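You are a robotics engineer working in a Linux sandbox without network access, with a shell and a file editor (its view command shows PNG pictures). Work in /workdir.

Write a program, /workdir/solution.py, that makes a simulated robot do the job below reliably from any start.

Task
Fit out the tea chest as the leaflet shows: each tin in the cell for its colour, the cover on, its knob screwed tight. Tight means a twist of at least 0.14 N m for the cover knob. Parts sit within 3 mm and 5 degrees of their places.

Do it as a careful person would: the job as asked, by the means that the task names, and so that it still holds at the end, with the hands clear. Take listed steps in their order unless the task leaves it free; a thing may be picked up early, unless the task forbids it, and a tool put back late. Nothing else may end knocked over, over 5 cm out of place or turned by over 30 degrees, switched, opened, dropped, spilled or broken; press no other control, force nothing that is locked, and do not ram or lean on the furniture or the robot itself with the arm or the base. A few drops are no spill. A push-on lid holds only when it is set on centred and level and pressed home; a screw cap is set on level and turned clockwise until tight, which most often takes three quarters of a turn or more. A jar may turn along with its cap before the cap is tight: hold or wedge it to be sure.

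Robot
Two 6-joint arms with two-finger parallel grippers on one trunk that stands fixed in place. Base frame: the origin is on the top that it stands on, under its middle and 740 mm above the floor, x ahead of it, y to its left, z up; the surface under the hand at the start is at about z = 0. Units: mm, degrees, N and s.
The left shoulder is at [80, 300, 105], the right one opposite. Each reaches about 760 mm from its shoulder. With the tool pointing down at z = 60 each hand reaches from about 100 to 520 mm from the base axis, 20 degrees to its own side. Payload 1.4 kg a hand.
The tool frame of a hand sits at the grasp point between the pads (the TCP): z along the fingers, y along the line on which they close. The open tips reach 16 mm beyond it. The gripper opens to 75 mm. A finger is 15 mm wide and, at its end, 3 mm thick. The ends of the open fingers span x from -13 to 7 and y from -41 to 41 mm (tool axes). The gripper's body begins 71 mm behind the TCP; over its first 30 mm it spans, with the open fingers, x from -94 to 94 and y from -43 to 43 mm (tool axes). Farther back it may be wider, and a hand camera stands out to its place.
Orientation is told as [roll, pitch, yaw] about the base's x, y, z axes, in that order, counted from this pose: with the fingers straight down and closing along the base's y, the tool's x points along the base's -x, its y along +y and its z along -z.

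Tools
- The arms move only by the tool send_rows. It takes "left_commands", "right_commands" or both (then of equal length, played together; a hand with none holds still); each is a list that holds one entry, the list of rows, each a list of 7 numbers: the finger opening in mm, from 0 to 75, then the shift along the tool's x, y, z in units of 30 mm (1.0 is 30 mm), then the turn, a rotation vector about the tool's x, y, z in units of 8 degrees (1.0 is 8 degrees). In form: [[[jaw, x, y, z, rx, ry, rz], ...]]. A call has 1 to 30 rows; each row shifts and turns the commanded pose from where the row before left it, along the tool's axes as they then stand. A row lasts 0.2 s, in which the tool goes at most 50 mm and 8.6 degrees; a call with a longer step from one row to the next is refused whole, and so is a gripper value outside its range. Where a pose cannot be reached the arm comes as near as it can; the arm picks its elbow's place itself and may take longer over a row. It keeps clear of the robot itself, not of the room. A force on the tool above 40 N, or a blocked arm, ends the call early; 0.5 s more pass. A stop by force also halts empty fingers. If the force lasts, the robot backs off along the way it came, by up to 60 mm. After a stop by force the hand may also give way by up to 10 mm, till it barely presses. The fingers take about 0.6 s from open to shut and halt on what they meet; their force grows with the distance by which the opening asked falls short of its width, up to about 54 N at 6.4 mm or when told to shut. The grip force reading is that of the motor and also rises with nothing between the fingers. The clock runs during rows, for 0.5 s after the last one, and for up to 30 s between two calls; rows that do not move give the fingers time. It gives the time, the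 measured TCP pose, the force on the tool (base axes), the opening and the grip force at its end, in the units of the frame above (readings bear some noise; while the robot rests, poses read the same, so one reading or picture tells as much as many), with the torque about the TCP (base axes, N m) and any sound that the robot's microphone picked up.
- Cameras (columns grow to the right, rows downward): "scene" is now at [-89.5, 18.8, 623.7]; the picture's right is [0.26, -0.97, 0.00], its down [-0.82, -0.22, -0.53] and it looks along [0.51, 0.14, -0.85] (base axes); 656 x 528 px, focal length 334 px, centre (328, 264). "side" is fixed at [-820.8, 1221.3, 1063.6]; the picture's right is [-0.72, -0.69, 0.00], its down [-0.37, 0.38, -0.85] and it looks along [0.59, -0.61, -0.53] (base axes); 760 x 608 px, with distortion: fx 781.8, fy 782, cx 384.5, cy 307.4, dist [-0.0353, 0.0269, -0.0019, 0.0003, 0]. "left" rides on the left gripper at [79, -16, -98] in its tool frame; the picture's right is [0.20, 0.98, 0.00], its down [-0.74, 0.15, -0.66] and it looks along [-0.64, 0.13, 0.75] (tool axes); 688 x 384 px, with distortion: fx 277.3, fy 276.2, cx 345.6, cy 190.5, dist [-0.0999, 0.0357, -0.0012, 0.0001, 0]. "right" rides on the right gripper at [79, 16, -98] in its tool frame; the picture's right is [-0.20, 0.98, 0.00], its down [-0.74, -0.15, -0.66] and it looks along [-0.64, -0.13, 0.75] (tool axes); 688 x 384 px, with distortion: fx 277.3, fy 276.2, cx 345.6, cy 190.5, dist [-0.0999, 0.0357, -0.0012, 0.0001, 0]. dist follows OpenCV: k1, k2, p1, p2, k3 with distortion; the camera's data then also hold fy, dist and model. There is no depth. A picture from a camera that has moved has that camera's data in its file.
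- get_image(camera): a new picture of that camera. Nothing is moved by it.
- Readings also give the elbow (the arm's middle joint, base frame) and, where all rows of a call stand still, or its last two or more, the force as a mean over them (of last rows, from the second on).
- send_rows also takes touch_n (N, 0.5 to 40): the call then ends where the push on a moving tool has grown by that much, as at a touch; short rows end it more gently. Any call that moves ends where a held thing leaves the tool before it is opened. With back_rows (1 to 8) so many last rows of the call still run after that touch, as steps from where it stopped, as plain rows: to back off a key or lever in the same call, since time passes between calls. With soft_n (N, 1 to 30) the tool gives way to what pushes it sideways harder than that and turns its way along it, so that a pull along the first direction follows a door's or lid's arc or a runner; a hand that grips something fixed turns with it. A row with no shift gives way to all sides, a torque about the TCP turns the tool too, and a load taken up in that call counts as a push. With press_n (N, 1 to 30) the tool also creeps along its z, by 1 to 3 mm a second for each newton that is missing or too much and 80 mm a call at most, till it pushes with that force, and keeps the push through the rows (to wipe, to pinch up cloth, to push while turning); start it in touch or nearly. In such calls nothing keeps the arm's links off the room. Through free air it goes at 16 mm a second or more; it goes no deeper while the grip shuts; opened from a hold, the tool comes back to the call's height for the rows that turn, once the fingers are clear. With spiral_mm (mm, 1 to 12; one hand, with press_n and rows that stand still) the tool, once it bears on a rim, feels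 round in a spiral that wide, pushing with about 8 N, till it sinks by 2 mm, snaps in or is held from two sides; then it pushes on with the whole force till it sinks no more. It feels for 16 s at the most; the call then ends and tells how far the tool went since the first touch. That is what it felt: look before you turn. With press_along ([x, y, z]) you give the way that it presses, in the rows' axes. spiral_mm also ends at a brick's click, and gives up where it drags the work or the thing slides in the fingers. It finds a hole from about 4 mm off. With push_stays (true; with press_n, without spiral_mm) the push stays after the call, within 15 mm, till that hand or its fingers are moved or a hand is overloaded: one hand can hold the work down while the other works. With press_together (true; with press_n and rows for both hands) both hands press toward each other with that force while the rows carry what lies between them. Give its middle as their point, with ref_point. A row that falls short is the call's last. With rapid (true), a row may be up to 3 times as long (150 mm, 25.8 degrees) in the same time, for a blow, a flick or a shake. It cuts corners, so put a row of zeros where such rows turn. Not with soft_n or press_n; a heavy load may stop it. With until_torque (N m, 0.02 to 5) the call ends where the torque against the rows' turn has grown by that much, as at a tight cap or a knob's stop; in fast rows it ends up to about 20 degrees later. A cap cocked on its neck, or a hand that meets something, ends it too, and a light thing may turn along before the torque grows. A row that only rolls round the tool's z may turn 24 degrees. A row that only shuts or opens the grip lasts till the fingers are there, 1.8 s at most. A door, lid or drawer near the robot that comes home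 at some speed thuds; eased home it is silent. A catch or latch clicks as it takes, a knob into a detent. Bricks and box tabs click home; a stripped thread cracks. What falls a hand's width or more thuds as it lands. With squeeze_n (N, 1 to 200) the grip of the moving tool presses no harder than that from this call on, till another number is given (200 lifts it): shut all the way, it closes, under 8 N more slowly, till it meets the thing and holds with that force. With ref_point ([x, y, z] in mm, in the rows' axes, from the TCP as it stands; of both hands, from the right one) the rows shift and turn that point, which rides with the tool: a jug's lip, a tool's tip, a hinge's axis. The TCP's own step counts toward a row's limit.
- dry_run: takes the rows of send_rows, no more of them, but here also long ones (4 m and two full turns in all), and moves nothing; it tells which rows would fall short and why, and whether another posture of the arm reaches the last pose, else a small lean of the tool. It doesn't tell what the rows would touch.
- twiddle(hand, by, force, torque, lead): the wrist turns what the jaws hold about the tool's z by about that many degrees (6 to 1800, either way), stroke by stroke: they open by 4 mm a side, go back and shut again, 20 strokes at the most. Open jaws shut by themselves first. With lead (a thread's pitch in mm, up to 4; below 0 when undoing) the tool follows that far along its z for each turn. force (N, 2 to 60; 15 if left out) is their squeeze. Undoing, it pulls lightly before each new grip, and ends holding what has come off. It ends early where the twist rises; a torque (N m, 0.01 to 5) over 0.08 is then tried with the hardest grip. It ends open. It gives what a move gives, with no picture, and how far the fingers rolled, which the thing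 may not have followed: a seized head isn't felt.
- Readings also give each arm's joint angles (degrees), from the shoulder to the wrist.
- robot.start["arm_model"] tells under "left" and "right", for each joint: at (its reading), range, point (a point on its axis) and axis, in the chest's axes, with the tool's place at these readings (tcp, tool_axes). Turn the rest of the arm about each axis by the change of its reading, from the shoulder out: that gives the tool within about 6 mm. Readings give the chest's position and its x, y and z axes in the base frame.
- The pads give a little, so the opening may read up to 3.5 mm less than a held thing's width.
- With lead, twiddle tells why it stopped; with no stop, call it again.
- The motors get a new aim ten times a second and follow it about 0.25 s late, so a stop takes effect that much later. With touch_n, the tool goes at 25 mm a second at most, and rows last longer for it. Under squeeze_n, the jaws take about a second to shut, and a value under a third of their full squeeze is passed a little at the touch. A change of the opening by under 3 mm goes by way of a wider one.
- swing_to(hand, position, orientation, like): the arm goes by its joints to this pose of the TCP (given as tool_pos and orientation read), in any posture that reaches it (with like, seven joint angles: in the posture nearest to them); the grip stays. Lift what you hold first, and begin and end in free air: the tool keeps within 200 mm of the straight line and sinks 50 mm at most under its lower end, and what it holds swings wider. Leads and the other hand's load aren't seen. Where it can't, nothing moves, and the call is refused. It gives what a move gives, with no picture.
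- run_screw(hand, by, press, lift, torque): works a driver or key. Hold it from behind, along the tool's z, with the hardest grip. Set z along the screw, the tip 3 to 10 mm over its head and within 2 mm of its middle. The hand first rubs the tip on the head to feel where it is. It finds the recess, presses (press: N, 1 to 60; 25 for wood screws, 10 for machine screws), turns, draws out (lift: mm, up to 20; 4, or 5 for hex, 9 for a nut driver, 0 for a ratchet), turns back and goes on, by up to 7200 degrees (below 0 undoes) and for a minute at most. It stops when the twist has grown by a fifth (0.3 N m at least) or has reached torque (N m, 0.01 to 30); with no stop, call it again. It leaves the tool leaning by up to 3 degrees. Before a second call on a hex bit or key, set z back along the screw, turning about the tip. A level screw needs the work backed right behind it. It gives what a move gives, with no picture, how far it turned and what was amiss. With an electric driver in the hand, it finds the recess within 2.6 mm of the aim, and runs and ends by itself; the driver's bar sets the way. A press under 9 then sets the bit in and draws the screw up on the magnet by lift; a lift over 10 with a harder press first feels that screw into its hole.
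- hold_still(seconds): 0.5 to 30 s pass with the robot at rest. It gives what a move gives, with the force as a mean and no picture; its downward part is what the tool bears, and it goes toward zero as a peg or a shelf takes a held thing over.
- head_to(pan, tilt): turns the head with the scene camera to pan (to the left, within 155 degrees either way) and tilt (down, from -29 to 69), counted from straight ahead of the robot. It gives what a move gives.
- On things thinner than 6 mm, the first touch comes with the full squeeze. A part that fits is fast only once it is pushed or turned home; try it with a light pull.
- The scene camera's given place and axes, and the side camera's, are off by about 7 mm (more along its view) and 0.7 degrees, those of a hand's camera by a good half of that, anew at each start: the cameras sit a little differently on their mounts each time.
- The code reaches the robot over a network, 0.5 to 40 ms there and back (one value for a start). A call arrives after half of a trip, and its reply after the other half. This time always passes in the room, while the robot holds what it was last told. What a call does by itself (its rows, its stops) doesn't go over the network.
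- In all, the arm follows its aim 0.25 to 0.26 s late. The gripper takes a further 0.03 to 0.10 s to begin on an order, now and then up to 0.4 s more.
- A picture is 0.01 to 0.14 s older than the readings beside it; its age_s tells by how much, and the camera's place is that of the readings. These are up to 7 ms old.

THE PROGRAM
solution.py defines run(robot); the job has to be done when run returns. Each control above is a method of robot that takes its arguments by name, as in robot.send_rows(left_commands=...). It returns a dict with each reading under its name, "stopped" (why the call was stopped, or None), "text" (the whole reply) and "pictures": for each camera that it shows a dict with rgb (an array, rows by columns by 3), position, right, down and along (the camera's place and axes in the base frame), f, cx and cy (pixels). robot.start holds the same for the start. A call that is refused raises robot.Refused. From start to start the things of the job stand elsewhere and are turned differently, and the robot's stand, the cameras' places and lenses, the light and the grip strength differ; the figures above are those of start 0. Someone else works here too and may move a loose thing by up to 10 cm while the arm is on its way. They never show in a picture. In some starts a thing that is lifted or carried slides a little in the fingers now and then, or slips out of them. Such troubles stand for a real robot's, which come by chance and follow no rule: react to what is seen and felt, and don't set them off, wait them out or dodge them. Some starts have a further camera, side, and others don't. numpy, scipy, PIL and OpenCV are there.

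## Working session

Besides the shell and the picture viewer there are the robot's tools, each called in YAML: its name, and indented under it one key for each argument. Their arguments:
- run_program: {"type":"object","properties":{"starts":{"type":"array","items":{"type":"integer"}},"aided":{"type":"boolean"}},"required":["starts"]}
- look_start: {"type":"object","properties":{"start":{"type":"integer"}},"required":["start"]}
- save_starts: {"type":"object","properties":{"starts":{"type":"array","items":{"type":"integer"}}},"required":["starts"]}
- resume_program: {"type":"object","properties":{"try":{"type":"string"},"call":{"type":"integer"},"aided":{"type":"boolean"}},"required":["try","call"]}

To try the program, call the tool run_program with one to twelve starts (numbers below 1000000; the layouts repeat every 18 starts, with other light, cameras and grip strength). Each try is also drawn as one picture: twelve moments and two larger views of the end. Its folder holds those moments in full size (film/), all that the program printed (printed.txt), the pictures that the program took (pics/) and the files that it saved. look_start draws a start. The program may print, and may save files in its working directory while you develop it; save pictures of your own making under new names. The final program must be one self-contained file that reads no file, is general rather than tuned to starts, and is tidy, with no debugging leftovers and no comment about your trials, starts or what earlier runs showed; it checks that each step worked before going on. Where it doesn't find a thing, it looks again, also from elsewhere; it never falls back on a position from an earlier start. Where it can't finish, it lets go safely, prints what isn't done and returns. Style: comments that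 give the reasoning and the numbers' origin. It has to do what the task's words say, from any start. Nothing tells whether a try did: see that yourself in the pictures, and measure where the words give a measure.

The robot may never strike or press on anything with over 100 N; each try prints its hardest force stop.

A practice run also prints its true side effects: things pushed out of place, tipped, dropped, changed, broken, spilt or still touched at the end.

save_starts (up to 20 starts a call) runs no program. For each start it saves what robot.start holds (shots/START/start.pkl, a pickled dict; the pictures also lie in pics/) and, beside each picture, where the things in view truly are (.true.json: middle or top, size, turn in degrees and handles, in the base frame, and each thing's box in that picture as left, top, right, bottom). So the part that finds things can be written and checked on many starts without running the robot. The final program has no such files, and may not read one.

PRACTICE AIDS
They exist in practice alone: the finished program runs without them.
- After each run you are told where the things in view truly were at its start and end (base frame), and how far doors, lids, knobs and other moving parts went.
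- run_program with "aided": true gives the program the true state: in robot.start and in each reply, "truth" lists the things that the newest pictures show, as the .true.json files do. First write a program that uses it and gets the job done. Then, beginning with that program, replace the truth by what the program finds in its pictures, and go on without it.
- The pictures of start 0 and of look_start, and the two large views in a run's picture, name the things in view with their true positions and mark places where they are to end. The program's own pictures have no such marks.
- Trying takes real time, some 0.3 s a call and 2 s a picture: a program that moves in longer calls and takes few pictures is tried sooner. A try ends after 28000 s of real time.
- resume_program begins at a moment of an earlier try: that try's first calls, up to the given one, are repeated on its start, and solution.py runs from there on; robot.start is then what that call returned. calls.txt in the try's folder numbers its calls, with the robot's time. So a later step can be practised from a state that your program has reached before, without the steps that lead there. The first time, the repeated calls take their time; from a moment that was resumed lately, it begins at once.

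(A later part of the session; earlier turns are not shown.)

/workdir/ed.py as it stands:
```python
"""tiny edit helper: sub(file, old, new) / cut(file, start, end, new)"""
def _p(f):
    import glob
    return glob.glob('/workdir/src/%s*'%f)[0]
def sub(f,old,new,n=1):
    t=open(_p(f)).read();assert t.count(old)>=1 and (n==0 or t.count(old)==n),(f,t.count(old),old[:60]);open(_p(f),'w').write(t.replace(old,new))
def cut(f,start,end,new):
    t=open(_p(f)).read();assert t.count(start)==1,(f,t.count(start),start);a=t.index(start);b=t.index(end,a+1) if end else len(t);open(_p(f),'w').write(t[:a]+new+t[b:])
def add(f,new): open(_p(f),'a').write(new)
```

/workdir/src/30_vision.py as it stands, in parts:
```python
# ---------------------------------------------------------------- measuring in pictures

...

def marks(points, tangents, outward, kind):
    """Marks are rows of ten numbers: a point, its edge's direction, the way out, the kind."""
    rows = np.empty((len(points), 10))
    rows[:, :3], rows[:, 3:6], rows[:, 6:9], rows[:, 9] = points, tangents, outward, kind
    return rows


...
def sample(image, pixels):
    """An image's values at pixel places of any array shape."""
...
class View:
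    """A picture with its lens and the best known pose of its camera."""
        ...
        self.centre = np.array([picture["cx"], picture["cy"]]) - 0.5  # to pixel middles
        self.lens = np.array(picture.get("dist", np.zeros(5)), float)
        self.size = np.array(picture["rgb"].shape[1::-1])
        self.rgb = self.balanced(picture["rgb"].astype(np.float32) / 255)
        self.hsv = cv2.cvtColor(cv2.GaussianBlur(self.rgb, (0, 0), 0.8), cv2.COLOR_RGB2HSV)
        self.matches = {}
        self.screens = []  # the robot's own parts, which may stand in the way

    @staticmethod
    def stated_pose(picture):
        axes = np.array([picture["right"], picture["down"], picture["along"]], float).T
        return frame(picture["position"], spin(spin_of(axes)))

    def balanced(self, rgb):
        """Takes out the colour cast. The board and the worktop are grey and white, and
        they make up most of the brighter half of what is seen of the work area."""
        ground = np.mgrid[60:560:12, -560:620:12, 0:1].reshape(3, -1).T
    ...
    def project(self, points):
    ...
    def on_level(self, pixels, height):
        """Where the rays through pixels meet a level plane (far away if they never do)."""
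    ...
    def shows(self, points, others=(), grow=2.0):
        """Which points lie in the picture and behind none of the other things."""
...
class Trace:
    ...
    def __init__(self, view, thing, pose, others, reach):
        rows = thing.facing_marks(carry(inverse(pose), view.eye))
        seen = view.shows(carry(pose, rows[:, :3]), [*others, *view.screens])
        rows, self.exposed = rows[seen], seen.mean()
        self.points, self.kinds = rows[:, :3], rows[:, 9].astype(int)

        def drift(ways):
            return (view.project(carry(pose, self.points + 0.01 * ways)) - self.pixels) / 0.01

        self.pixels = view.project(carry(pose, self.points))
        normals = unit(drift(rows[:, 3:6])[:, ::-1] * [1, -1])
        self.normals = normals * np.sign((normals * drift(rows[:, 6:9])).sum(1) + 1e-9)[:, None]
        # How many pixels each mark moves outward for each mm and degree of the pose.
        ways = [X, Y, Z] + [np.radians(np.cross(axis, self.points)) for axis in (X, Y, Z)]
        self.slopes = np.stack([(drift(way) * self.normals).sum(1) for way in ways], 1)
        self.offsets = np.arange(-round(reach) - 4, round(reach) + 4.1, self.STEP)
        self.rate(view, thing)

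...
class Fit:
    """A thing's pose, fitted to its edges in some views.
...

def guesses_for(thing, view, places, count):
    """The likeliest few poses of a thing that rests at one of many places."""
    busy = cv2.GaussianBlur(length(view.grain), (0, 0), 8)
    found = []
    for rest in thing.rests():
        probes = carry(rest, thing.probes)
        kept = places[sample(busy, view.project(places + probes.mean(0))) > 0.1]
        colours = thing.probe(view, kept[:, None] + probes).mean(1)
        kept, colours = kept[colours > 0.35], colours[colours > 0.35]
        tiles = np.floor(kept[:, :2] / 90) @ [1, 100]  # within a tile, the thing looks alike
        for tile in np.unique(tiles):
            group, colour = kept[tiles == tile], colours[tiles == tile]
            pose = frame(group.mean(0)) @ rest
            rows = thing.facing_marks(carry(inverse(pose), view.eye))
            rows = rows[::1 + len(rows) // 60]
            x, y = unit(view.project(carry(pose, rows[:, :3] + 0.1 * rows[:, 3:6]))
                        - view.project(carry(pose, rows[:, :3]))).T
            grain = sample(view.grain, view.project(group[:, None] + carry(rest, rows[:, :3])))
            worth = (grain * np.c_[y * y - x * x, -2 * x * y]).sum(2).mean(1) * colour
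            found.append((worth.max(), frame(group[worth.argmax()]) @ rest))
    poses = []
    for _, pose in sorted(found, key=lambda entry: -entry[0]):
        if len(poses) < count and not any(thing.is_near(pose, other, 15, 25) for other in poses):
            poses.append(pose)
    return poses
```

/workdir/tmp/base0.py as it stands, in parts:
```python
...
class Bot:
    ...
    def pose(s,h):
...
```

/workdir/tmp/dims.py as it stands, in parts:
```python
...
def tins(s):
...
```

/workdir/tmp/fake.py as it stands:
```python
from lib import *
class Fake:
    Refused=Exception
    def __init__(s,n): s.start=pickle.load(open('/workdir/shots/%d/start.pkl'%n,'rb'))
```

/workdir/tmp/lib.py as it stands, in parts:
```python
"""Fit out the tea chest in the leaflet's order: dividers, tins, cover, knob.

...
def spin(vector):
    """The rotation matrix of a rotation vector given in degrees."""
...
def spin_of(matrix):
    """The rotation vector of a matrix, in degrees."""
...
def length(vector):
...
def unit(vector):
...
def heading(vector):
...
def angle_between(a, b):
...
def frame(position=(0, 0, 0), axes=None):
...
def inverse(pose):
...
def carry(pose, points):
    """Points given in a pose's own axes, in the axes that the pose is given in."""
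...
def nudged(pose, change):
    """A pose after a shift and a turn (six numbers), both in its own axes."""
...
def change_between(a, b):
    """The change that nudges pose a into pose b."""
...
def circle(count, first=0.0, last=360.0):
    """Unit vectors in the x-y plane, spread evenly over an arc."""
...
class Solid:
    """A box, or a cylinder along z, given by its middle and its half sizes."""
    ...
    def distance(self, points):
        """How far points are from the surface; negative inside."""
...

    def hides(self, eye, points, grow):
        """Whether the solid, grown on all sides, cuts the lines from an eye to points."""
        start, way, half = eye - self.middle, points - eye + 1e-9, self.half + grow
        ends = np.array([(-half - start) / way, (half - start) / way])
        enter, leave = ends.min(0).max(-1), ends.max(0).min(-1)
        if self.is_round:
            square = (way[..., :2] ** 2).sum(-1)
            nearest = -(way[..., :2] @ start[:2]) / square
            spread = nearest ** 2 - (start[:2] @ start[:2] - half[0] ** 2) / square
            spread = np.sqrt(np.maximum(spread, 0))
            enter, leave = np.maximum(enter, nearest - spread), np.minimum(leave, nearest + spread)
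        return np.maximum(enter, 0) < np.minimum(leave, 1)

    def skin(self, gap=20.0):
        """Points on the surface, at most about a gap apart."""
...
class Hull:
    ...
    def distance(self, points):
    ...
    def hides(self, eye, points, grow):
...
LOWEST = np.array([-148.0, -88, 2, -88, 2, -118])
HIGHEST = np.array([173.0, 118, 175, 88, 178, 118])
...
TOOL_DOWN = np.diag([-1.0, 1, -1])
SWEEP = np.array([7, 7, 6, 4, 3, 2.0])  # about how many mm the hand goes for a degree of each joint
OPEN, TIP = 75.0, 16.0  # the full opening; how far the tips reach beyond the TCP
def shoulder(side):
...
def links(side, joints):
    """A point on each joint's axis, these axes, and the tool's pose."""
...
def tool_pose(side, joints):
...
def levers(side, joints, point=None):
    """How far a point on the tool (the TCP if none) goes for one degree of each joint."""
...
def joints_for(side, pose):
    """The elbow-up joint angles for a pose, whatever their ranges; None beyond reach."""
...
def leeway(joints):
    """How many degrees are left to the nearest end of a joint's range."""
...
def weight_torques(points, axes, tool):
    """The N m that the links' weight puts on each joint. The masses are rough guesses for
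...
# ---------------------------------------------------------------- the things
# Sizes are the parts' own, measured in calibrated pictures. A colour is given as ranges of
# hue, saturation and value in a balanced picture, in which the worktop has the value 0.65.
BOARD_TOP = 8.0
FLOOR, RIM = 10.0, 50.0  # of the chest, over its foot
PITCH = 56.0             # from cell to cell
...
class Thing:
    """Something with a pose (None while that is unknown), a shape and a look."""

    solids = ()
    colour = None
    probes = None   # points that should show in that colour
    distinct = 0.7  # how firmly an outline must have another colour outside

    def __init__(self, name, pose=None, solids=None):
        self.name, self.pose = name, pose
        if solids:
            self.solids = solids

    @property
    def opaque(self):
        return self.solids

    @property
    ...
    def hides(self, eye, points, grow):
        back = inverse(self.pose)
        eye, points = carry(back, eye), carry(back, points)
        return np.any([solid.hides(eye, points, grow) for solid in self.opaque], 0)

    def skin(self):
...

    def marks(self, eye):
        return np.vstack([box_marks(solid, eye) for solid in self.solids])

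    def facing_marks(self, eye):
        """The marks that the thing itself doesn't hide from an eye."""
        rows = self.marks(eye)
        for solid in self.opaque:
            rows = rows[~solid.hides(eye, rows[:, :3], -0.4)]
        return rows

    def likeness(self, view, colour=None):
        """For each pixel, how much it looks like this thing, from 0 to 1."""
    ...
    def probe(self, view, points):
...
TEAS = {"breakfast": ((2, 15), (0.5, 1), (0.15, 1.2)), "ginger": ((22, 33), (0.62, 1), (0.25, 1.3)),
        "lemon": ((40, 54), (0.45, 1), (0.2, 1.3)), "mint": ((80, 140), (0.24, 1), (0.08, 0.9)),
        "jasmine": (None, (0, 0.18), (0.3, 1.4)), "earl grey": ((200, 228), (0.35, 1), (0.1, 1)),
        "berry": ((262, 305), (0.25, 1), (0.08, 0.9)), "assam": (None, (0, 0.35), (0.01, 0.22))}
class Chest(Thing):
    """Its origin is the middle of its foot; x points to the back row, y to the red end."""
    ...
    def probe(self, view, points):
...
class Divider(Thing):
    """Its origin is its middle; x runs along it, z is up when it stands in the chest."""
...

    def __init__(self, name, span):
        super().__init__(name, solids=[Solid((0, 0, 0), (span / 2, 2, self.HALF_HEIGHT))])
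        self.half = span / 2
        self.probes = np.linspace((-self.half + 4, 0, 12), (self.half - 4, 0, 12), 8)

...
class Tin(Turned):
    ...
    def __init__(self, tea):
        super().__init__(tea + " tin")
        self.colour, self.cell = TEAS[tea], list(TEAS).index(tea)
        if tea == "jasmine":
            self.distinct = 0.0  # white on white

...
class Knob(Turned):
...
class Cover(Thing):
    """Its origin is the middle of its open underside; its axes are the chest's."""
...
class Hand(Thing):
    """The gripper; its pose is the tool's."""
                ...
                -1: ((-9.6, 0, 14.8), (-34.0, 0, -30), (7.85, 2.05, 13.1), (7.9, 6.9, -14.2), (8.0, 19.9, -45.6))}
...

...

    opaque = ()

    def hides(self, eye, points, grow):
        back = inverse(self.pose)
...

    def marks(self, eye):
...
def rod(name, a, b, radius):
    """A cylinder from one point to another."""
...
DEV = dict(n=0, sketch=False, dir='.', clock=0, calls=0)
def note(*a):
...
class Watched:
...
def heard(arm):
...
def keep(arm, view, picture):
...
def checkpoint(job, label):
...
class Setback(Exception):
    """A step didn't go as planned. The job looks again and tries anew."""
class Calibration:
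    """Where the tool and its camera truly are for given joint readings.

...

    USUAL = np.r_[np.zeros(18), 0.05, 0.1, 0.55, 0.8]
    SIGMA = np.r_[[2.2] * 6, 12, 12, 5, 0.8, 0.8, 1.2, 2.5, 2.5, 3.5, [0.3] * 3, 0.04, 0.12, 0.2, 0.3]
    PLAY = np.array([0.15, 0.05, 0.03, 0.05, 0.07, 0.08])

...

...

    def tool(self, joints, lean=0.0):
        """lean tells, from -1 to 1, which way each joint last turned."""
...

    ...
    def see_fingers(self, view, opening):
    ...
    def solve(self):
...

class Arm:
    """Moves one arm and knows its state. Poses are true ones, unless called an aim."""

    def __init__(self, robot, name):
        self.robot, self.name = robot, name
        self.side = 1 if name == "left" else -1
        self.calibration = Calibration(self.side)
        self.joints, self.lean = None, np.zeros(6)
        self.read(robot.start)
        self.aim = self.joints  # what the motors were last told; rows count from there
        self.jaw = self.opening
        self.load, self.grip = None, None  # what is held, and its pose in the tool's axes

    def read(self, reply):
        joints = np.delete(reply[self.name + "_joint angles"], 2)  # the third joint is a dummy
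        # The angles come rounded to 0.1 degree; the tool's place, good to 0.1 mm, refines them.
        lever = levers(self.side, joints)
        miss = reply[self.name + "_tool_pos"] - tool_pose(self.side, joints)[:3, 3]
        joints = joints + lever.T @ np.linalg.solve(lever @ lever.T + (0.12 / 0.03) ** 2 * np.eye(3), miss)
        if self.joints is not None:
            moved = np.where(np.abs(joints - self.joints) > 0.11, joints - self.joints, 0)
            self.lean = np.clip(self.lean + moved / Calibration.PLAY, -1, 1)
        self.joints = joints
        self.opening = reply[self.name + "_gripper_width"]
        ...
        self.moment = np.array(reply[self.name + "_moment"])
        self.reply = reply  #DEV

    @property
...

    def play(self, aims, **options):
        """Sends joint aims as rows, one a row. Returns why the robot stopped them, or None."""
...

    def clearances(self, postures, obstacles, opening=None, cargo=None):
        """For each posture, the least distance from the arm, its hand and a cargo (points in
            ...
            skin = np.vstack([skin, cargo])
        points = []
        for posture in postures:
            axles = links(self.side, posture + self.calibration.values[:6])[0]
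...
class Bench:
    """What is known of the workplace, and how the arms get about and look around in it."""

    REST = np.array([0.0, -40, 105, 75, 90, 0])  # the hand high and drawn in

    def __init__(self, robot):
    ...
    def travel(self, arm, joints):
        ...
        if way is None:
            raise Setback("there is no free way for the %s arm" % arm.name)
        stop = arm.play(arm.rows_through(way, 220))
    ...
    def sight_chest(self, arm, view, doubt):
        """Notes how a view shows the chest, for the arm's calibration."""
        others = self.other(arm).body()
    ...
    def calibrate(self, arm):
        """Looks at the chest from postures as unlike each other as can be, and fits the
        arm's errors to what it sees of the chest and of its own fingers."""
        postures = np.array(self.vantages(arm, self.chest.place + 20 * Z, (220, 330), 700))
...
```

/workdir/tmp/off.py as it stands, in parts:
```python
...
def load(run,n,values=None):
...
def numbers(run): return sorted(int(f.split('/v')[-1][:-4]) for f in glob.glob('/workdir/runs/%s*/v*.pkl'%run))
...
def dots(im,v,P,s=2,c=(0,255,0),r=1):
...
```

View /workdir/tmp/a.png

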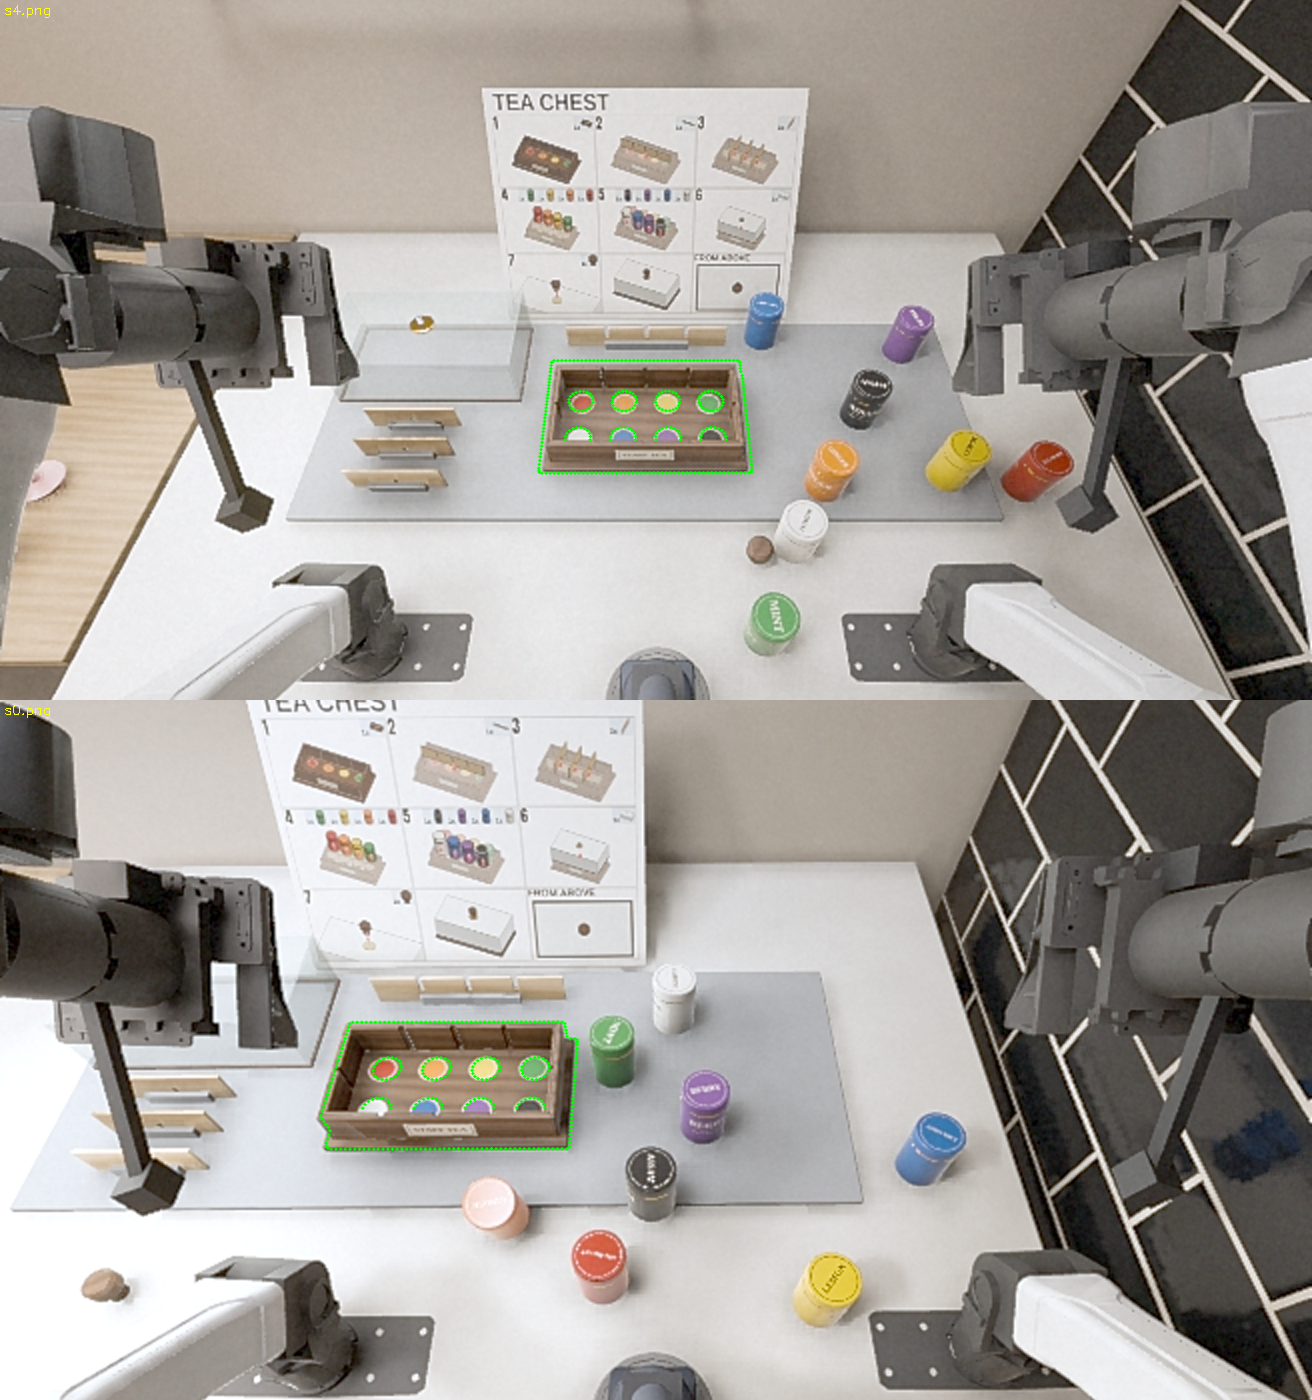

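```bash
cd /workdir && python3 - <<'E'
from ed import *
cut('30','    busy = cv2.GaussianBlur','        tiles =','''    # Only places with both the thing's colour and some edges about them are worth a test.
    rests = thing.rests()
    middles = places + carry(rests[0], thing.probes).mean(0)
    blur = 14 * view.focal[0] / np.median(length(middles - view.eye))
    promise = sample(cv2.GaussianBlur(length(view.grain), (0, 0), blur)
                     * cv2.GaussianBlur(thing.likeness(view), (0, 0), blur / 2), view.project(middles))
    places = places[promise > max(0.01, np.sort(promise)[-3000:][0])]
    found = []
    for rest in rests:
        colours = thing.probe(view, places[:, None] + carry(rest, thing.probes)).mean(1)
        kept, colours = places[colours > 0.35], colours[colours > 0.35]
''')
sub('30','rows, self.exposed = rows[seen], seen.mean()','rows, self.exposed = rows[seen], seen.sum() / max(len(seen), 1)')
cut('42','    def hides(self, eye, points, grow):','    def marks','')
sub('42','    opaque = ()\n\n','')
sub('42','    def marks(self, eye):','    def facing_marks(self, eye):')
sub('40','''        return np.any([solid.hides(eye, points, grow) for solid in self.opaque], 0)''','''        return np.any([solid.hides(eye, points, grow) for solid in self.opaque
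                       if solid.distance(eye) > 10], 0)  # a camera doesn't see its own housing''')
sub('50','SIGMA = np.r_[[2.2] * 6, 12, 12, 5, 0.8, 0.8, 1.2,','SIGMA = np.r_[[2.2] * 6, 22, 16, 5, 0.8, 0.8, 1.5,')
sub('50','0.05, 0.1, 0.55, 0.8]','0.05, 0.07, 0.35, 0.85]')
cut('50','    def tool(self, joints, lean=0.0):','    @staticmethod','''    def foot(self):
        stated = frame(shoulder(self.side))
        return nudged(stated, self.values[6:12]) @ inverse(stated)

    def sag(self, joints):
        return np.r_[0, self.values[18:], 0] * weight_torques(*links(self.side, joints))

    def tool(self, joints, lean=0.0):
        """lean tells, from -1 to 1, which way each joint last turned."""
        true = joints + self.values[:6] + self.sag(joints) - self.PLAY * lean
        return self.foot() @ tool_pose(self.side, true)

    def joints(self, pose):
        """The readings at which the tool truly has this pose; None beyond reach."""
        true = joints_for(self.side, inverse(self.foot()) @ pose)
        if leeway(true) < -10:
            return None
        return true - self.values[:6] - self.sag(true - self.values[:6])

''')
cut('50','class Arm:','    def read(','''class Arm:
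    """Moves one arm and knows its state. All poses are true ones.

    The joints are springs with friction, and the hand gives way by about 5 mm a newton
    sideways and 2 mm a newton upward. So a light push is made by aiming a little beyond
    what is touched, and the readings tell whether the hand got through.
    """

    def __init__(self, robot, name):
        self.robot, self.name = robot, name
        self.side = 1 if name == "left" else -1
        self.calibration = Calibration(self.side)
        self.joints, self.lean = None, np.zeros(6)
        self.read(robot.start)
        self.aim = self.joints     # what the motors were last told; rows count from there
        self.wanted = self.joints  # the same without the lead that friction needs
        self.sense = np.zeros(6)   # which way each joint is being led, from -1 to 1
        # How far each joint trails its aim, turning up and turning down; learnt on the way.
        self.drag = np.array([[0.3, 0.65, 0.6, 0.35, 0.4, 0.4], [0.3, 0.7, 0.55, 0.35, 0.4, 0.4]])
        self.jaw = self.opening
        self.load, self.grip = None, None  # what is held, and its pose in the tool's axes

''')
cut('50','    def play(self','    def clearances(','''    def reach(self, pose):
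        joints = self.calibration.joints(pose)
        if leeway(joints) < 0:
            raise Setback("a pose is beyond the %s arm's reach" % self.name)
        return joints

    def play(self, aims):
        """Sends joint aims as rows, split where a step is more than a row may take."""
        steps = []
        for aim in aims:
            last = steps[-1] if steps else self.aim
            change = change_between(tool_pose(self.side, last), tool_pose(self.side, aim))
            count = 1 + int(max(length(change[:3]) / 48, length(change[3:]) / 8.4))
            steps += list(np.linspace(last, aim, count + 1)[1:])
        for first in range(0, len(steps), 30):
            part = steps[first:first + 30]
            poses = [tool_pose(self.side, aim) for aim in (self.aim, *part)]
            rows = [[float(self.jaw), *(change_between(a, b) / [30, 30, 30, 8, 8, 8]).tolist()]
                    for a, b in zip(poses, poses[1:])]
            reply = self.robot.send_rows(**{self.name + "_commands": [rows]})
            self.read(reply)
            self.aim = part[-1]
            heard(self)  #DEV
            if reply["stopped"] or any("short" in key for key in reply):
                self.aim = self.wanted = self.joints  # rows now count from where the arm stands
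                raise Setback("the %s arm %s" % (self.name, reply["stopped"] or "fell short"))

    def follow(self, postures):
        """Goes through postures, one a row, leading each joint by as much as it trails."""
        aims = []
        for posture in postures:
            self.sense = np.clip(self.sense + (posture - self.wanted) / 0.1, -1, 1)
            self.wanted = posture
            lead = self.sense * np.where(self.sense > 0, *self.drag)
            aims.append(np.clip(posture + lead, LOWEST, HIGHEST))
        self.play(aims)

    def move(self, postures, speed):
        """Moves through free air, straight in joint space, at a speed in mm/s."""
        corners = np.array([self.joints, *postures])
        fine = np.vstack([np.linspace(a, b, 4, endpoint=False) for a, b in zip(corners, corners[1:])]
                         + [corners[-1]])
        poses = [tool_pose(self.side, joints) for joints in fine]
        steps = np.array([change_between(a, b) for a, b in zip(poses, poses[1:])])
        # A row lasts 0.2 s and may turn by 8.6 degrees. The first and last go at half pace.
        rows = np.maximum(length(steps[:, :3]) / (0.2 * speed), length(steps[:, 3:]) / min(7.5, speed / 12))
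        clock = np.r_[0, np.cumsum(rows + 1e-9)]
        pace = np.ones(math.ceil(clock[-1] + min(1.0, clock[-1] / 2)))
        pace[[0, -1]] = 0.5
        times = np.cumsum(pace) / pace.sum() * clock[-1]
        self.wanted = self.joints
        self.follow(np.array([np.interp(times, clock, column) for column in fine.T]).T)
        turned = (np.abs(self.sense) == 1) & (np.abs(corners[-1] - corners[0]) > 0.12)
        trail = np.clip((self.aim - self.joints) * self.sense, -0.3, 1.6)
        for drag, sense in zip(self.drag, (1, -1)):
            drag += 0.4 * (trail - drag) * (turned & (self.sense == sense))

    def line(self, start, end, count):
        change = change_between(start, end)
        return [self.reach(nudged(start, change * (k + 1) / count)) for k in range(count)]

    def glide(self, pose, speed=60):
        """Moves the tool along a straight line through free air."""
        start = self.tool
        self.move(self.line(start, pose, 1 + int(length(pose[:3, 3] - start[:3, 3]) / 12)), speed)

    def push(self, poses, rows):
        """Aims through poses, in so many rows each, whatever holds the hand back."""
        poses = [self.calibration.tool(self.wanted), *poses]
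        self.follow([joints for a, b in zip(poses, poses[1:]) for joints in self.line(a, b, rows)])

    def settle(self, pose, point, slack, speed=60):
        """Brings a point (in the tool's axes) to within a slack of where a pose has it,
        seen from above. Shoulder and elbow only move in jumps, so the last trims are left
        to the first joint and the wrist."""
        self.glide(pose, speed)
        for _ in range(8):
            tool = self.tool
            miss = carry(pose, point) - carry(tool, point)
            turn = spin_of(pose[:3, :3] @ tool[:3, :3].T)
            if abs(miss[2]) > 1.5 * slack + 0.5 or length(miss) > 5:
                self.glide(pose)
            elif length(miss[:2]) > slack or abs(turn[2]) > 0.4 * slack:
                axes = links(self.side, self.joints)[1]
                at = carry(tool_pose(self.side, self.joints), point)
                effect = np.vstack([levers(self.side, self.joints, at), 2 * axes[:, 2]]) * [1, 0, 0, 1, 0, 1]
                trim = np.linalg.solve(effect.T @ effect + 0.1 * np.eye(6), effect.T @ np.r_[miss[:2], 2 * turn[2]])
                self.move([self.joints + trim], speed)
            else:
                break
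        note('settled', _, miss, turn)  #DEV

    def set_jaw(self, opening):
        self.jaw = opening
        self.play([self.aim] * 2)

    def body(self):
        """The arm as things, to hide others or to stand in their way."""
        points = carry(self.calibration.foot(), links(self.side, self.joints + self.calibration.values[:6])[0])
        spans = [(points[0] * [1, 1, 0], points[0] + 40 * Z, 52)]
        for a, b, radius in ((1, 2, 50), (2, 3, 50), (3, 4, 48)):
            over = 35 * unit(points[b] - points[a])
            spans.append((points[a] - over, points[b] + over, radius))
        plate = Thing("arm's plate", frame(spans[0][0]), [Solid((0, 0, 0), (38, 102, 4))])
        return [plate, *[rod("arm", *span) for span in spans], Hand(self.side, self.opening, self.tool)]

''')
cut('50','        points = []\n',None,'''        foot, points = self.calibration.foot(), []
        for posture in postures:
            axles, _, tool = links(self.side, posture + self.calibration.values[:6] + self.calibration.sag(posture))
            points.append(np.vstack([np.linspace(axles[1], axles[2], 7)[3:6],
                                     np.linspace(axles[2], axles[3], 7), axles[4], carry(tool, skin)]))
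        points, radii = carry(foot, np.array(points)), np.r_[[48.0] * 11, np.zeros(len(skin))]
        return np.min([(thing.distance(points) - radii).min(1) for thing in obstacles], 0)

    def lifted(self, joints, height):
        """A posture with the hand higher. Pointing straight down, the tool can't rise far,
        so it leans outward, and draws in, by as much as it must."""
        tool = self.calibration.tool(joints)
        pivot = carry(tool, self.grip[:3, 3] if self.load else TIP * Z)
        outward = unit((pivot - shoulder(self.side)) * [1, 1, 0])
        for inward, lean in itertools.product((0, 0.3, 0.8), range(0, 45, 4)):
            moved = frame(pivot + height * (Z - inward * outward), spin(lean * np.cross(outward, Z)))
            higher = self.calibration.joints(moved @ frame(-pivot) @ tool)
            if leeway(higher) > 2:
                return higher
        return joints

    def route(self, goal, obstacles):
        """The lowest way to a posture that keeps 22 mm from all obstacles, or, near its
        ends, nearly as much as these have. None if there is no such way."""
        start, cargo = self.joints, carry(self.grip, self.load.skin()) if self.load else None

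        def ways():
            yield [goal]
            for height in (30, 60, 100, 170):
                high_start, high_goal = self.lifted(start, height), self.lifted(goal, height)
                yield [high_start, goal]
                yield [high_goal, goal]
                yield [high_start, high_goal, goal]
            for height in (100, 40):  # drawn in, the arm gets past tall things
                drawn_in = [np.r_[end[0], REST[1:5], end[5]] for end in (start, goal)]
                yield [self.lifted(start, height), *drawn_in, self.lifted(goal, height), goal]

        for way in ways():
            corners = [start, *way]
            postures = np.vstack([np.linspace(a, b, 2 + int(np.abs((b - a) * SWEEP).max() / 25))
                                  for a, b in zip(corners, corners[1:])])
            gaps = self.clearances(postures, obstacles, max(self.opening, self.jaw), cargo)
            tips = np.array([tool_pose(self.side, posture)[:3, 3] for posture in postures])
            needed = np.min([0.7 * gaps[end] - 1 - abs(min(gaps[end], 0))
                             + 0.3 * np.maximum(length((tips - tips[end]) * [1, 1, 0.2]) - 20, 0)
                             for end in (0, -1)], 0)
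            if (gaps >= np.minimum(22, needed)).all():
                return way
        return None
''')
sub('20','SWEEP =','REST = np.array([0.0, -40, 105, 75, 90, 0])  # the hand high and drawn in\nSWEEP =')
sub('50','''        self.reply = reply  #DEV
''','''        if self.load:
            self.load.pose = self.tool @ self.grip
        self.reply = reply  #DEV
''')
sub('50','''        self.load, self.grip = None, None  # what is held, and its pose in the tool's axes
''','')
sub('50','''        self.read(robot.start)
''','''        self.load, self.grip = None, None  # what is held, and its pose in the tool's axes
        self.read(robot.start)
''')
E
cat > src/60_bench.py <<'E'
# ---------------------------------------------------------------- the workplace


class Bench:
    """What is known of the workplace, and how the arms get about and look around in it."""

    def __init__(self, robot):
        self.robot = robot
        self.arms = [Arm(robot, "left"), Arm(robot, "right")]
        self.chest, self.cover, self.knob = Chest("tea chest"), Cover("cover"), Knob("knob")
        self.dividers = [Divider(slot) for slot in range(4)]
        self.tins = [Tin(tea) for tea in TEAS]
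        self.parts = [*self.dividers, *self.tins, self.cover, self.knob]  # in the leaflet's order
        head = np.array(robot.start["pictures"]["scene"]["position"])
        self.mast = [rod("mast", 0 * Z, 75 * Z, 48), rod("mast", 60 * Z, head - [45, 0, 110], 26),
                     rod("mast", head - [45, 0, 130], head + [-20, 0, 60], 50)]
        self.fixtures = [Thing("worktop", frame(), [Solid((0, 0, -50), (2000, 2000, 50))]), *self.mast]
        self.board = self.leaflet = self.spots = None
        self.racks = []
        # While something hasn't been found, it may be anywhere, and as high as the cover's stud.
        self.unseen = [Thing("unseen", frame(), [Solid((0, 0, 0), (2000, 2000, 100))])]

    def place_fixtures(self):
        """The board lies under the chest, the leaflet leans behind it, and walls stand
        behind and to the right of the worktop."""
        kit = frame(self.chest.place * [1, 1, 0], self.chest.pose[:3, :3])
        self.board = Thing("board", kit, [Solid((25, 0, 0), (160, 430, BOARD_TOP))])
        self.leaflet = Thing("leaflet", nudged(kit, [196, 0, 0, 0, 30, 0]), [Solid((20, 0, 160), (20, 190, 160))])
        walls = Thing("walls", kit, [Solid((0, -720, 0), (2000, 100, 2000)), Solid((490, 0, 0), (100, 2000, 2000))])
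        self.fixtures += [self.board, self.leaflet, walls]
        self.spots = self.grounded(carry(kit, np.mgrid[-360:370:4, -585:600:4, 0:1].reshape(3, -1).T))

    def grounded(self, points):
        """The points of the worktop or the board that lie under some points."""
        flat = points * [1.0, 1, 0]
        return flat + BOARD_TOP * Z * (self.board.distance(flat) < 0)[..., None]

    def things(self, *left_out):
        return [thing for thing in (self.chest, *self.parts, *self.racks)
                if thing.pose is not None and thing not in left_out]

    def other(self, arm):
        return self.arms[arm is self.arms[0]]

    def obstacles(self, arm, *left_out):
        """All that may be in an arm's way, but for the other arm, which can give way."""
        return self.things(arm.load, *left_out) + self.fixtures + self.unseen + arm.body()[:2]

    # ------------------------------------------------------------ getting about

    def travel(self, arm, joints):
        other, obstacles = self.other(arm), self.obstacles(arm)
        speed = 150 if arm.load else 220
        way = arm.route(joints, obstacles + other.body())
        for swing in (0, -25, -50):
            if way and arm.clearances([joints], other.body())[0] > 70:
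                break
            aside = REST + [swing, 0, 0, 0, 0, 0]
            if other.clearances([aside], self.fixtures)[0] > 20:
                other.move(other.route(aside, self.obstacles(other) + arm.body()) or [other.joints], 220)
                way = arm.route(joints, obstacles + other.body())
        if not way:
            raise Setback("there is no free way for the %s arm" % arm.name)
        arm.move(way, speed)

    def rest(self, arm):
        if np.abs(arm.joints - REST)[1:].max() > 3:
            self.travel(arm, REST)

    def vantages(self, arm, target, distances, count):
        """Free postures, chosen at random, from which the hand's camera sees a point just
        past the fingertips."""
        dice, mount, found = np.random.default_rng(1), arm.calibration.mount(), []
        outward = heading(target - shoulder(arm.side))
        for _ in range(count):
            axes = (spin(outward * Z) @ spin([dice.uniform(-40, 40), dice.uniform(-50, 5), 0])
                    @ spin(dice.uniform(-115, 115) * Z) @ TOOL_DOWN)
            sight = axes @ mount[:3, :3] @ unit([dice.uniform(-0.3, 0.3), -0.3, 1])
            eye = target - sight * dice.uniform(*distances)
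            if sight[2] < -0.6:
                joints = arm.calibration.joints(frame(eye - axes @ mount[:3, 3], axes))
                if leeway(joints) > 6:
                    found.append(joints)
        if not found:
            return np.empty((0, 6))
        cargo = carry(arm.grip, arm.load.skin()) if arm.load else None
        return np.array(found)[arm.clearances(found, self.obstacles(arm), cargo=cargo) > 40]

    # ------------------------------------------------------------ looking

    def hand_view(self, arm):
        view = arm.view()
        view.screens += [*self.other(arm).body(), *arm.body()[:2], *self.mast, self.leaflet]
        return view

    def scene_views(self):
        for pan in (0, 40, -40):
            self.robot.head_to(pan=pan, tilt=58)
            self.robot.hold_still(seconds=0.5)  # a picture is older than its camera's pose
            picture = self.robot.get_image(camera="scene")["pictures"]["scene"]
            view = View(picture)
            view.screens = [*self.arms[0].body(), *self.arms[1].body(), *self.mast[:2]]
            keep(None, view, picture)  #DEV
            yield view

    def close_views(self, target, arm=None, distances=(200, 300), count=3):
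        """Hand views of a point from postures far apart, the nearest unhindered one first."""
        arms = [arm] if arm else sorted(self.arms, key=lambda one: length(target - shoulder(one.side)))
        for arm in arms:
            postures = self.vantages(arm, target, distances, 250)
            if len(postures):
                break
        else:
            return
        mount = arm.calibration.mount()
        around = target + 22 * circle(6)
        screens = [thing for thing in self.things() if thing.distance(target) > 5] + self.mast
        hidden = np.array([np.any([thing.hides((arm.calibration.tool(joints) @ mount)[:3, 3], around, 0)
                                   | np.zeros(6, bool) for thing in screens], 0).sum() for joints in postures])
        cost = 40 * hidden + np.abs(postures - arm.joints).max(1)
        for _ in range(count):
            joints = postures[cost.argmin()]
            cost = cost + 200 * np.exp(-length(postures - joints) / 60)
            self.travel(arm, joints)
            yield self.hand_view(arm)

    def spot(self, part, view, near=None):
        """Searches a view for a part, everywhere or around a point."""
        others = self.things(part)
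        places = self.spots if near is None else self.spots[length(self.spots - near) < 170]
        places = places[view.shows(places + 25 * Z)]
        if len(places) == 0:
            return False
        fits = [Fit(part, [view], guess, part.DOUBT, others)
                for guess in guesses_for(part, view, places, [*others, *view.screens])]
        note('spot', part.name, [(f.pose[:3, 3].round(), round(angle_between(f.pose[:3, 2], Z)), round(f.merit, 2)) for f in fits])  #DEV
        fits = [fit for fit in fits if fit.merit > part.ENOUGH]
        if fits:
            part.pose = max(fits, key=lambda fit: fit.merit).pose
        return bool(fits)

    def views_all_round(self):
        for arm in self.arms:
            self.rest(arm)
        yield from self.scene_views()
        for y in (-450, -250, 0, 250, 450):
            for x in (-200, 120):
                yield from self.close_views(carry(self.board.pose, [x, y, 30]), distances=(260, 380), count=1)

    def find(self, parts):
        """Looks from more and more places until all the parts are found."""
        for view in self.views_all_round():
            # The plainest colours come last, when all else that looks like them is known.
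            for part in sorted(parts, key=lambda one: (one is self.knob, one.colour[0] is None)):
                if part.pose is None:
                    self.spot(part, view)
            if all(part.pose is not None for part in parts):
                return True
        return False

    def find_chest(self):
        places = np.mgrid[150:560:5, -500:500:5, BOARD_TOP:BOARD_TOP + 1].reshape(3, -1).T
        for swing in (0, 25):  # the second time with the hands elsewhere
            for arm in self.arms:
                arm.move([arm.lifted(arm.joints, 60), REST + [swing, 0, 0, 0, 0, 0]], 220)
            for view in self.scene_views():
                for guess in guesses_for(self.chest, view, places, []):
                    fit = Fit(self.chest, [view], guess, [5, 5, 8, 1, 1, 3])
                    note('chest', fit.pose[:3, 3], fit.merit, fit.exposed)  #DEV
                    if fit.merit > 0.4 and fit.exposed > 0.5:
                        # Its height is known, and tells how far along the line of sight it is.
                        middle = view.on_level(view.project(carry(fit.pose, 20 * Z)), BOARD_TOP + 20)[0]
                        self.chest.pose = frame(middle - 20 * Z, spin(heading(fit.pose[:3, 0]) * Z))
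                        return self.place_fixtures()
        raise Setback("the tea chest is nowhere to be seen")

    # ------------------------------------------------------------ calibrating

    def sight_chest(self, arm, view):
        """Notes how a view shows the chest, for the arm's calibration."""
        known, guess = len(arm.calibration.sightings), self.chest.pose
        if known < 3:  # the error may still be more than from dot to dot
            places = self.spots[length(self.spots - self.chest.place) < 90]
            guess = (guesses_for(self.chest, view, places, []) + [guess])[0]
        fit = Fit(self.chest, [view], guess, np.array([12, 12, 10, 2.5, 2.5, 3]) / (1 + known / 4))
        fit = Fit(self.chest, [view], fit.pose, [3, 3, 3, 1, 1, 1])
        note('sight', arm.name, change_between(self.chest.pose, fit.pose), fit.count, '%.2f' % fit.share)  #DEV
        if fit.count < 90 or fit.share < 0.7:
            return False
        weight = Calibration.weight(fit.spread, [0.3] * 3 + [0.06] * 3)
        arm.calibration.sightings.append(
            ((arm.joints, arm.lean), self.chest.pose, inverse(view.pose) @ fit.pose, weight))
        return True

    def calibrate(self, arm):
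        """Looks at the chest from postures as unlike each other as can be, and fits the
        arm's errors to what it sees of the chest and of its own fingers."""
        self.rest(self.other(arm))
        postures = self.vantages(arm, self.chest.place + 20 * Z, (220, 350), 900)
        # The first view, made with all errors still in, is the one nearest to the rest posture.
        chosen = [postures[length(postures - REST).argmin()]]
        while len(chosen) < 10:
            apart = np.min([length((postures - one) / postures.std(0)) for one in chosen], 0)
            chosen.append(postures[apart.argmax()])
        while chosen:
            chosen.sort(key=lambda joints: -np.abs(joints - arm.joints).max())
            self.travel(arm, chosen.pop())
            arm.play([arm.aim])  # lets the joints come to rest
            view = self.hand_view(arm)
            if self.sight_chest(arm, view):
                view.pose, view.screens = np.eye(4), []
                arm.calibration.see_fingers(view, arm.opening)
                arm.calibration.solve()
        misses = arm.calibration.misses()
        note('calibrated', arm.name, arm.calibration.values, 'misses', np.sqrt((misses ** 2).mean(1)))  #DEV

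    def survey(self):
        self.find_chest()
        for arm in self.arms[::-1]:
            self.calibrate(arm)
        # All places count from the chest as the scene camera saw it, a few cm off at worst.
        # The arms' feet show by how much, and the mast stands between them.
        for piece in self.mast:
            piece.pose[:2, 3] += np.mean([arm.calibration.values[6:8] for arm in self.arms], 0)
        self.find(self.parts)
        self.unseen = []
E
python3 - <<'E'
from ed import *
sub('30','def guesses_for(thing, view, places, count):','def guesses_for(thing, view, places, others):')
sub('30','''rests at one of many places."""''','''rests at one of many places, clear of others."""''')
sub('30','''    places = places[promise > max(0.01, np.sort(promise)[-3000:][0])]
''','''    order = np.argsort(-promise)[:min(9000, (promise > 0.01).sum())]
    order = order[view.shows(middles[order], others, -4)]
    places = places[order[:2500]]
''')
sub('30','len(poses) < count and','len(poses) < 4 and')
sub('40','''    distinct = 0.7  # how firmly an outline must have another colour outside
''','''    distinct = 0.7  # how firmly an outline must have another colour outside
    DOUBT = np.array([3, 3, 1, 0.7, 0.7, 2])  # of a pose that a search gives
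    ENOUGH = 0.5    # the merit from which a fit is believed
''')
cut('40','    def __init__(self, name, span):','        self.probes','''    def __init__(self, slot):
        """Slot 0 runs along the chest, slots 1 to 3 across it."""
        self.half = 57.5 if slot else 113.5
        super().__init__("short divider %d" % slot if slot else "long divider",
                         solids=[Solid((0, 0, 0), (self.half, 2, self.HALF_HEIGHT))])
        self.home = (frame((0, PITCH * (2 - slot), FLOOR + self.HALF_HEIGHT)) if slot
                     else frame((FLOOR + self.HALF_HEIGHT) * Z, spin(90 * Z)))
''')
sub('40','''        self.colour, self.cell = TEAS[tea], list(TEAS).index(tea)
''','''        self.colour, self.home = TEAS[tea], frame(Chest.dots[list(TEAS).index(tea)] + 35 * Z)
''')
E
cat > tmp/e1.py <<'E'
def run(robot):
    robot = Watched(robot)
    job = DEV['job'] = Bench(robot)
    job.survey()
    for p in job.parts:
        note(p.name, None if p.pose is None else (p.place - job.chest.place * [1, 1, 0], p.pose[:3, 2], heading(p.pose[:3, 0])))
    checkpoint(job, 'cal')
E
./build.py tmp/e1.py; cd tmp; cat > d1.py <<'E'
from off import *
from fake import Fake
os.system('rm -f log.txt')
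for s,y0 in((4,15),):
    run='006_start%d'%s;n=numbers(run)[2]
    job=Bench(Fake(s));v=load(run,n);v.screens+=job.mast[:2]
    for a in job.arms: a.move=lambda *x:0;a.joints=REST
    job.scene_views=job.views_all_round=lambda:[v]
    t=time.time();job.find_chest();print(job.find(job.parts),time.time()-t)
    job.travel=job.hand_view=lambda *a:print(a[1:]);list(job.close_views(job.tins[0].place));print(time.time()-t)
E
python3 d1.py; sed 's/array//g;s/np.float..//g' log.txt | tr -d '(),' | tr -s ' ' | cut -c1-170
```

```text
True 18.935730934143066
19.180797815322876
[0 0] chest [315. 12.37 -10.51] 0.9727891156462585 1.0
[0 0] spot long divider [[437. 6. 27.] 1 0.88 [243. 6. 27.] 0 0.0 [ 655. -335. 19.] 0 0.13 [ 651. -462. 19.] 0 0.01]
[0 0] spot short divider 1 [[302. 302. 26.] 2 0.9 [260. 302. 26.] 2 0.96 [217. 303. 27.] 1 0.76 [432. 64. 27.] 0 0.8]
[0 0] spot short divider 2 [[302. 302. 26.] 2 0.9 [217. 303. 27.] 1 0.77 [432. 64. 27.] 0 0.8 [432. -43. 27.] 0 0.75]
[0 0] spot short divider 3 [[217. 303. 27.] 1 0.77 [432. 64. 27.] 0 0.8 [306. 295. 28.] 0 0.03 [432. -43. 27.] 0 0.75]
[0 0] spot breakfast tin [[ 220. -443. 35.] 179 0.85 [ 220. -443. 35.] 1 0.76 [ 224. -449. 29.] 90 0.74 [ 224. -450. 30.] 90 0.78]
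[0 0] spot ginger tin [[ 217. -201. 42.] 179 0.77 [ 217. -201. 42.] 1 0.63 [ 227. -202. 23.] 90 0.54 [ 228. -208. 36.] 90 0.44]
[0 0] spot lemon tin [[ 231. -350. 42.] 178 0.89 [ 231. -351. 42.] 1 0.83 [ 238. -359. 32.] 91 0.78 [ 237. -358. 30.] 89 0.61]
[0 0] spot mint tin [[ 49. -115. 35.] 1 0.74 [ 49. -115. 35.] 180 0.76 [ 59. -124. 22.] 90 0.37 [ 56. -105. 26.] 90 0.41]
[0 0] spot earl grey tin [[ 459. -150. 32.] 90 0.86 [ 447. -147. 43.] 180 0.94 [ 447. -147. 43.] 0 0.78 [ 459. -149. 32.] 89 0.8]
[0 0] spot berry tin [[ 423. -337. 43.] 179 0.91 [ 423. -337. 42.] 1 0.82 [ 434. -342. 33.] 90 0.75 [ 433. -343. 33.] 89 0.78]
[0 0] spot cover [[404. 295. 9.] 2 0.49 [285. -13. 8.] 1 0.42 [ 230. -338. 8.] 0 0.3 [281. -14. 8.] 1 0.52]
[0 0] spot jasmine tin [[-41. -58. 24.] 90 0.32 [-62. -39. 35.] 180 0.11 [186. 284. 32.] 90 0.54 [ 589. -243. 28.] 90 0.45]
[0 0] spot assam tin [[ 317. -260. 42.] 1 0.75 [ 317. -260. 43.] 179 0.93 [ 326. -270. 28.] 90 0.69 [ 326. -269. 28.] 89 0.62]
[0 0] spot knob [[ 132. -115. 16.] 0 1.0 [ 136. -117. 16.] 180 1.0 [329. 39. 24.] 180 0.7 [319. 38. 24.] 0 1.0]
```

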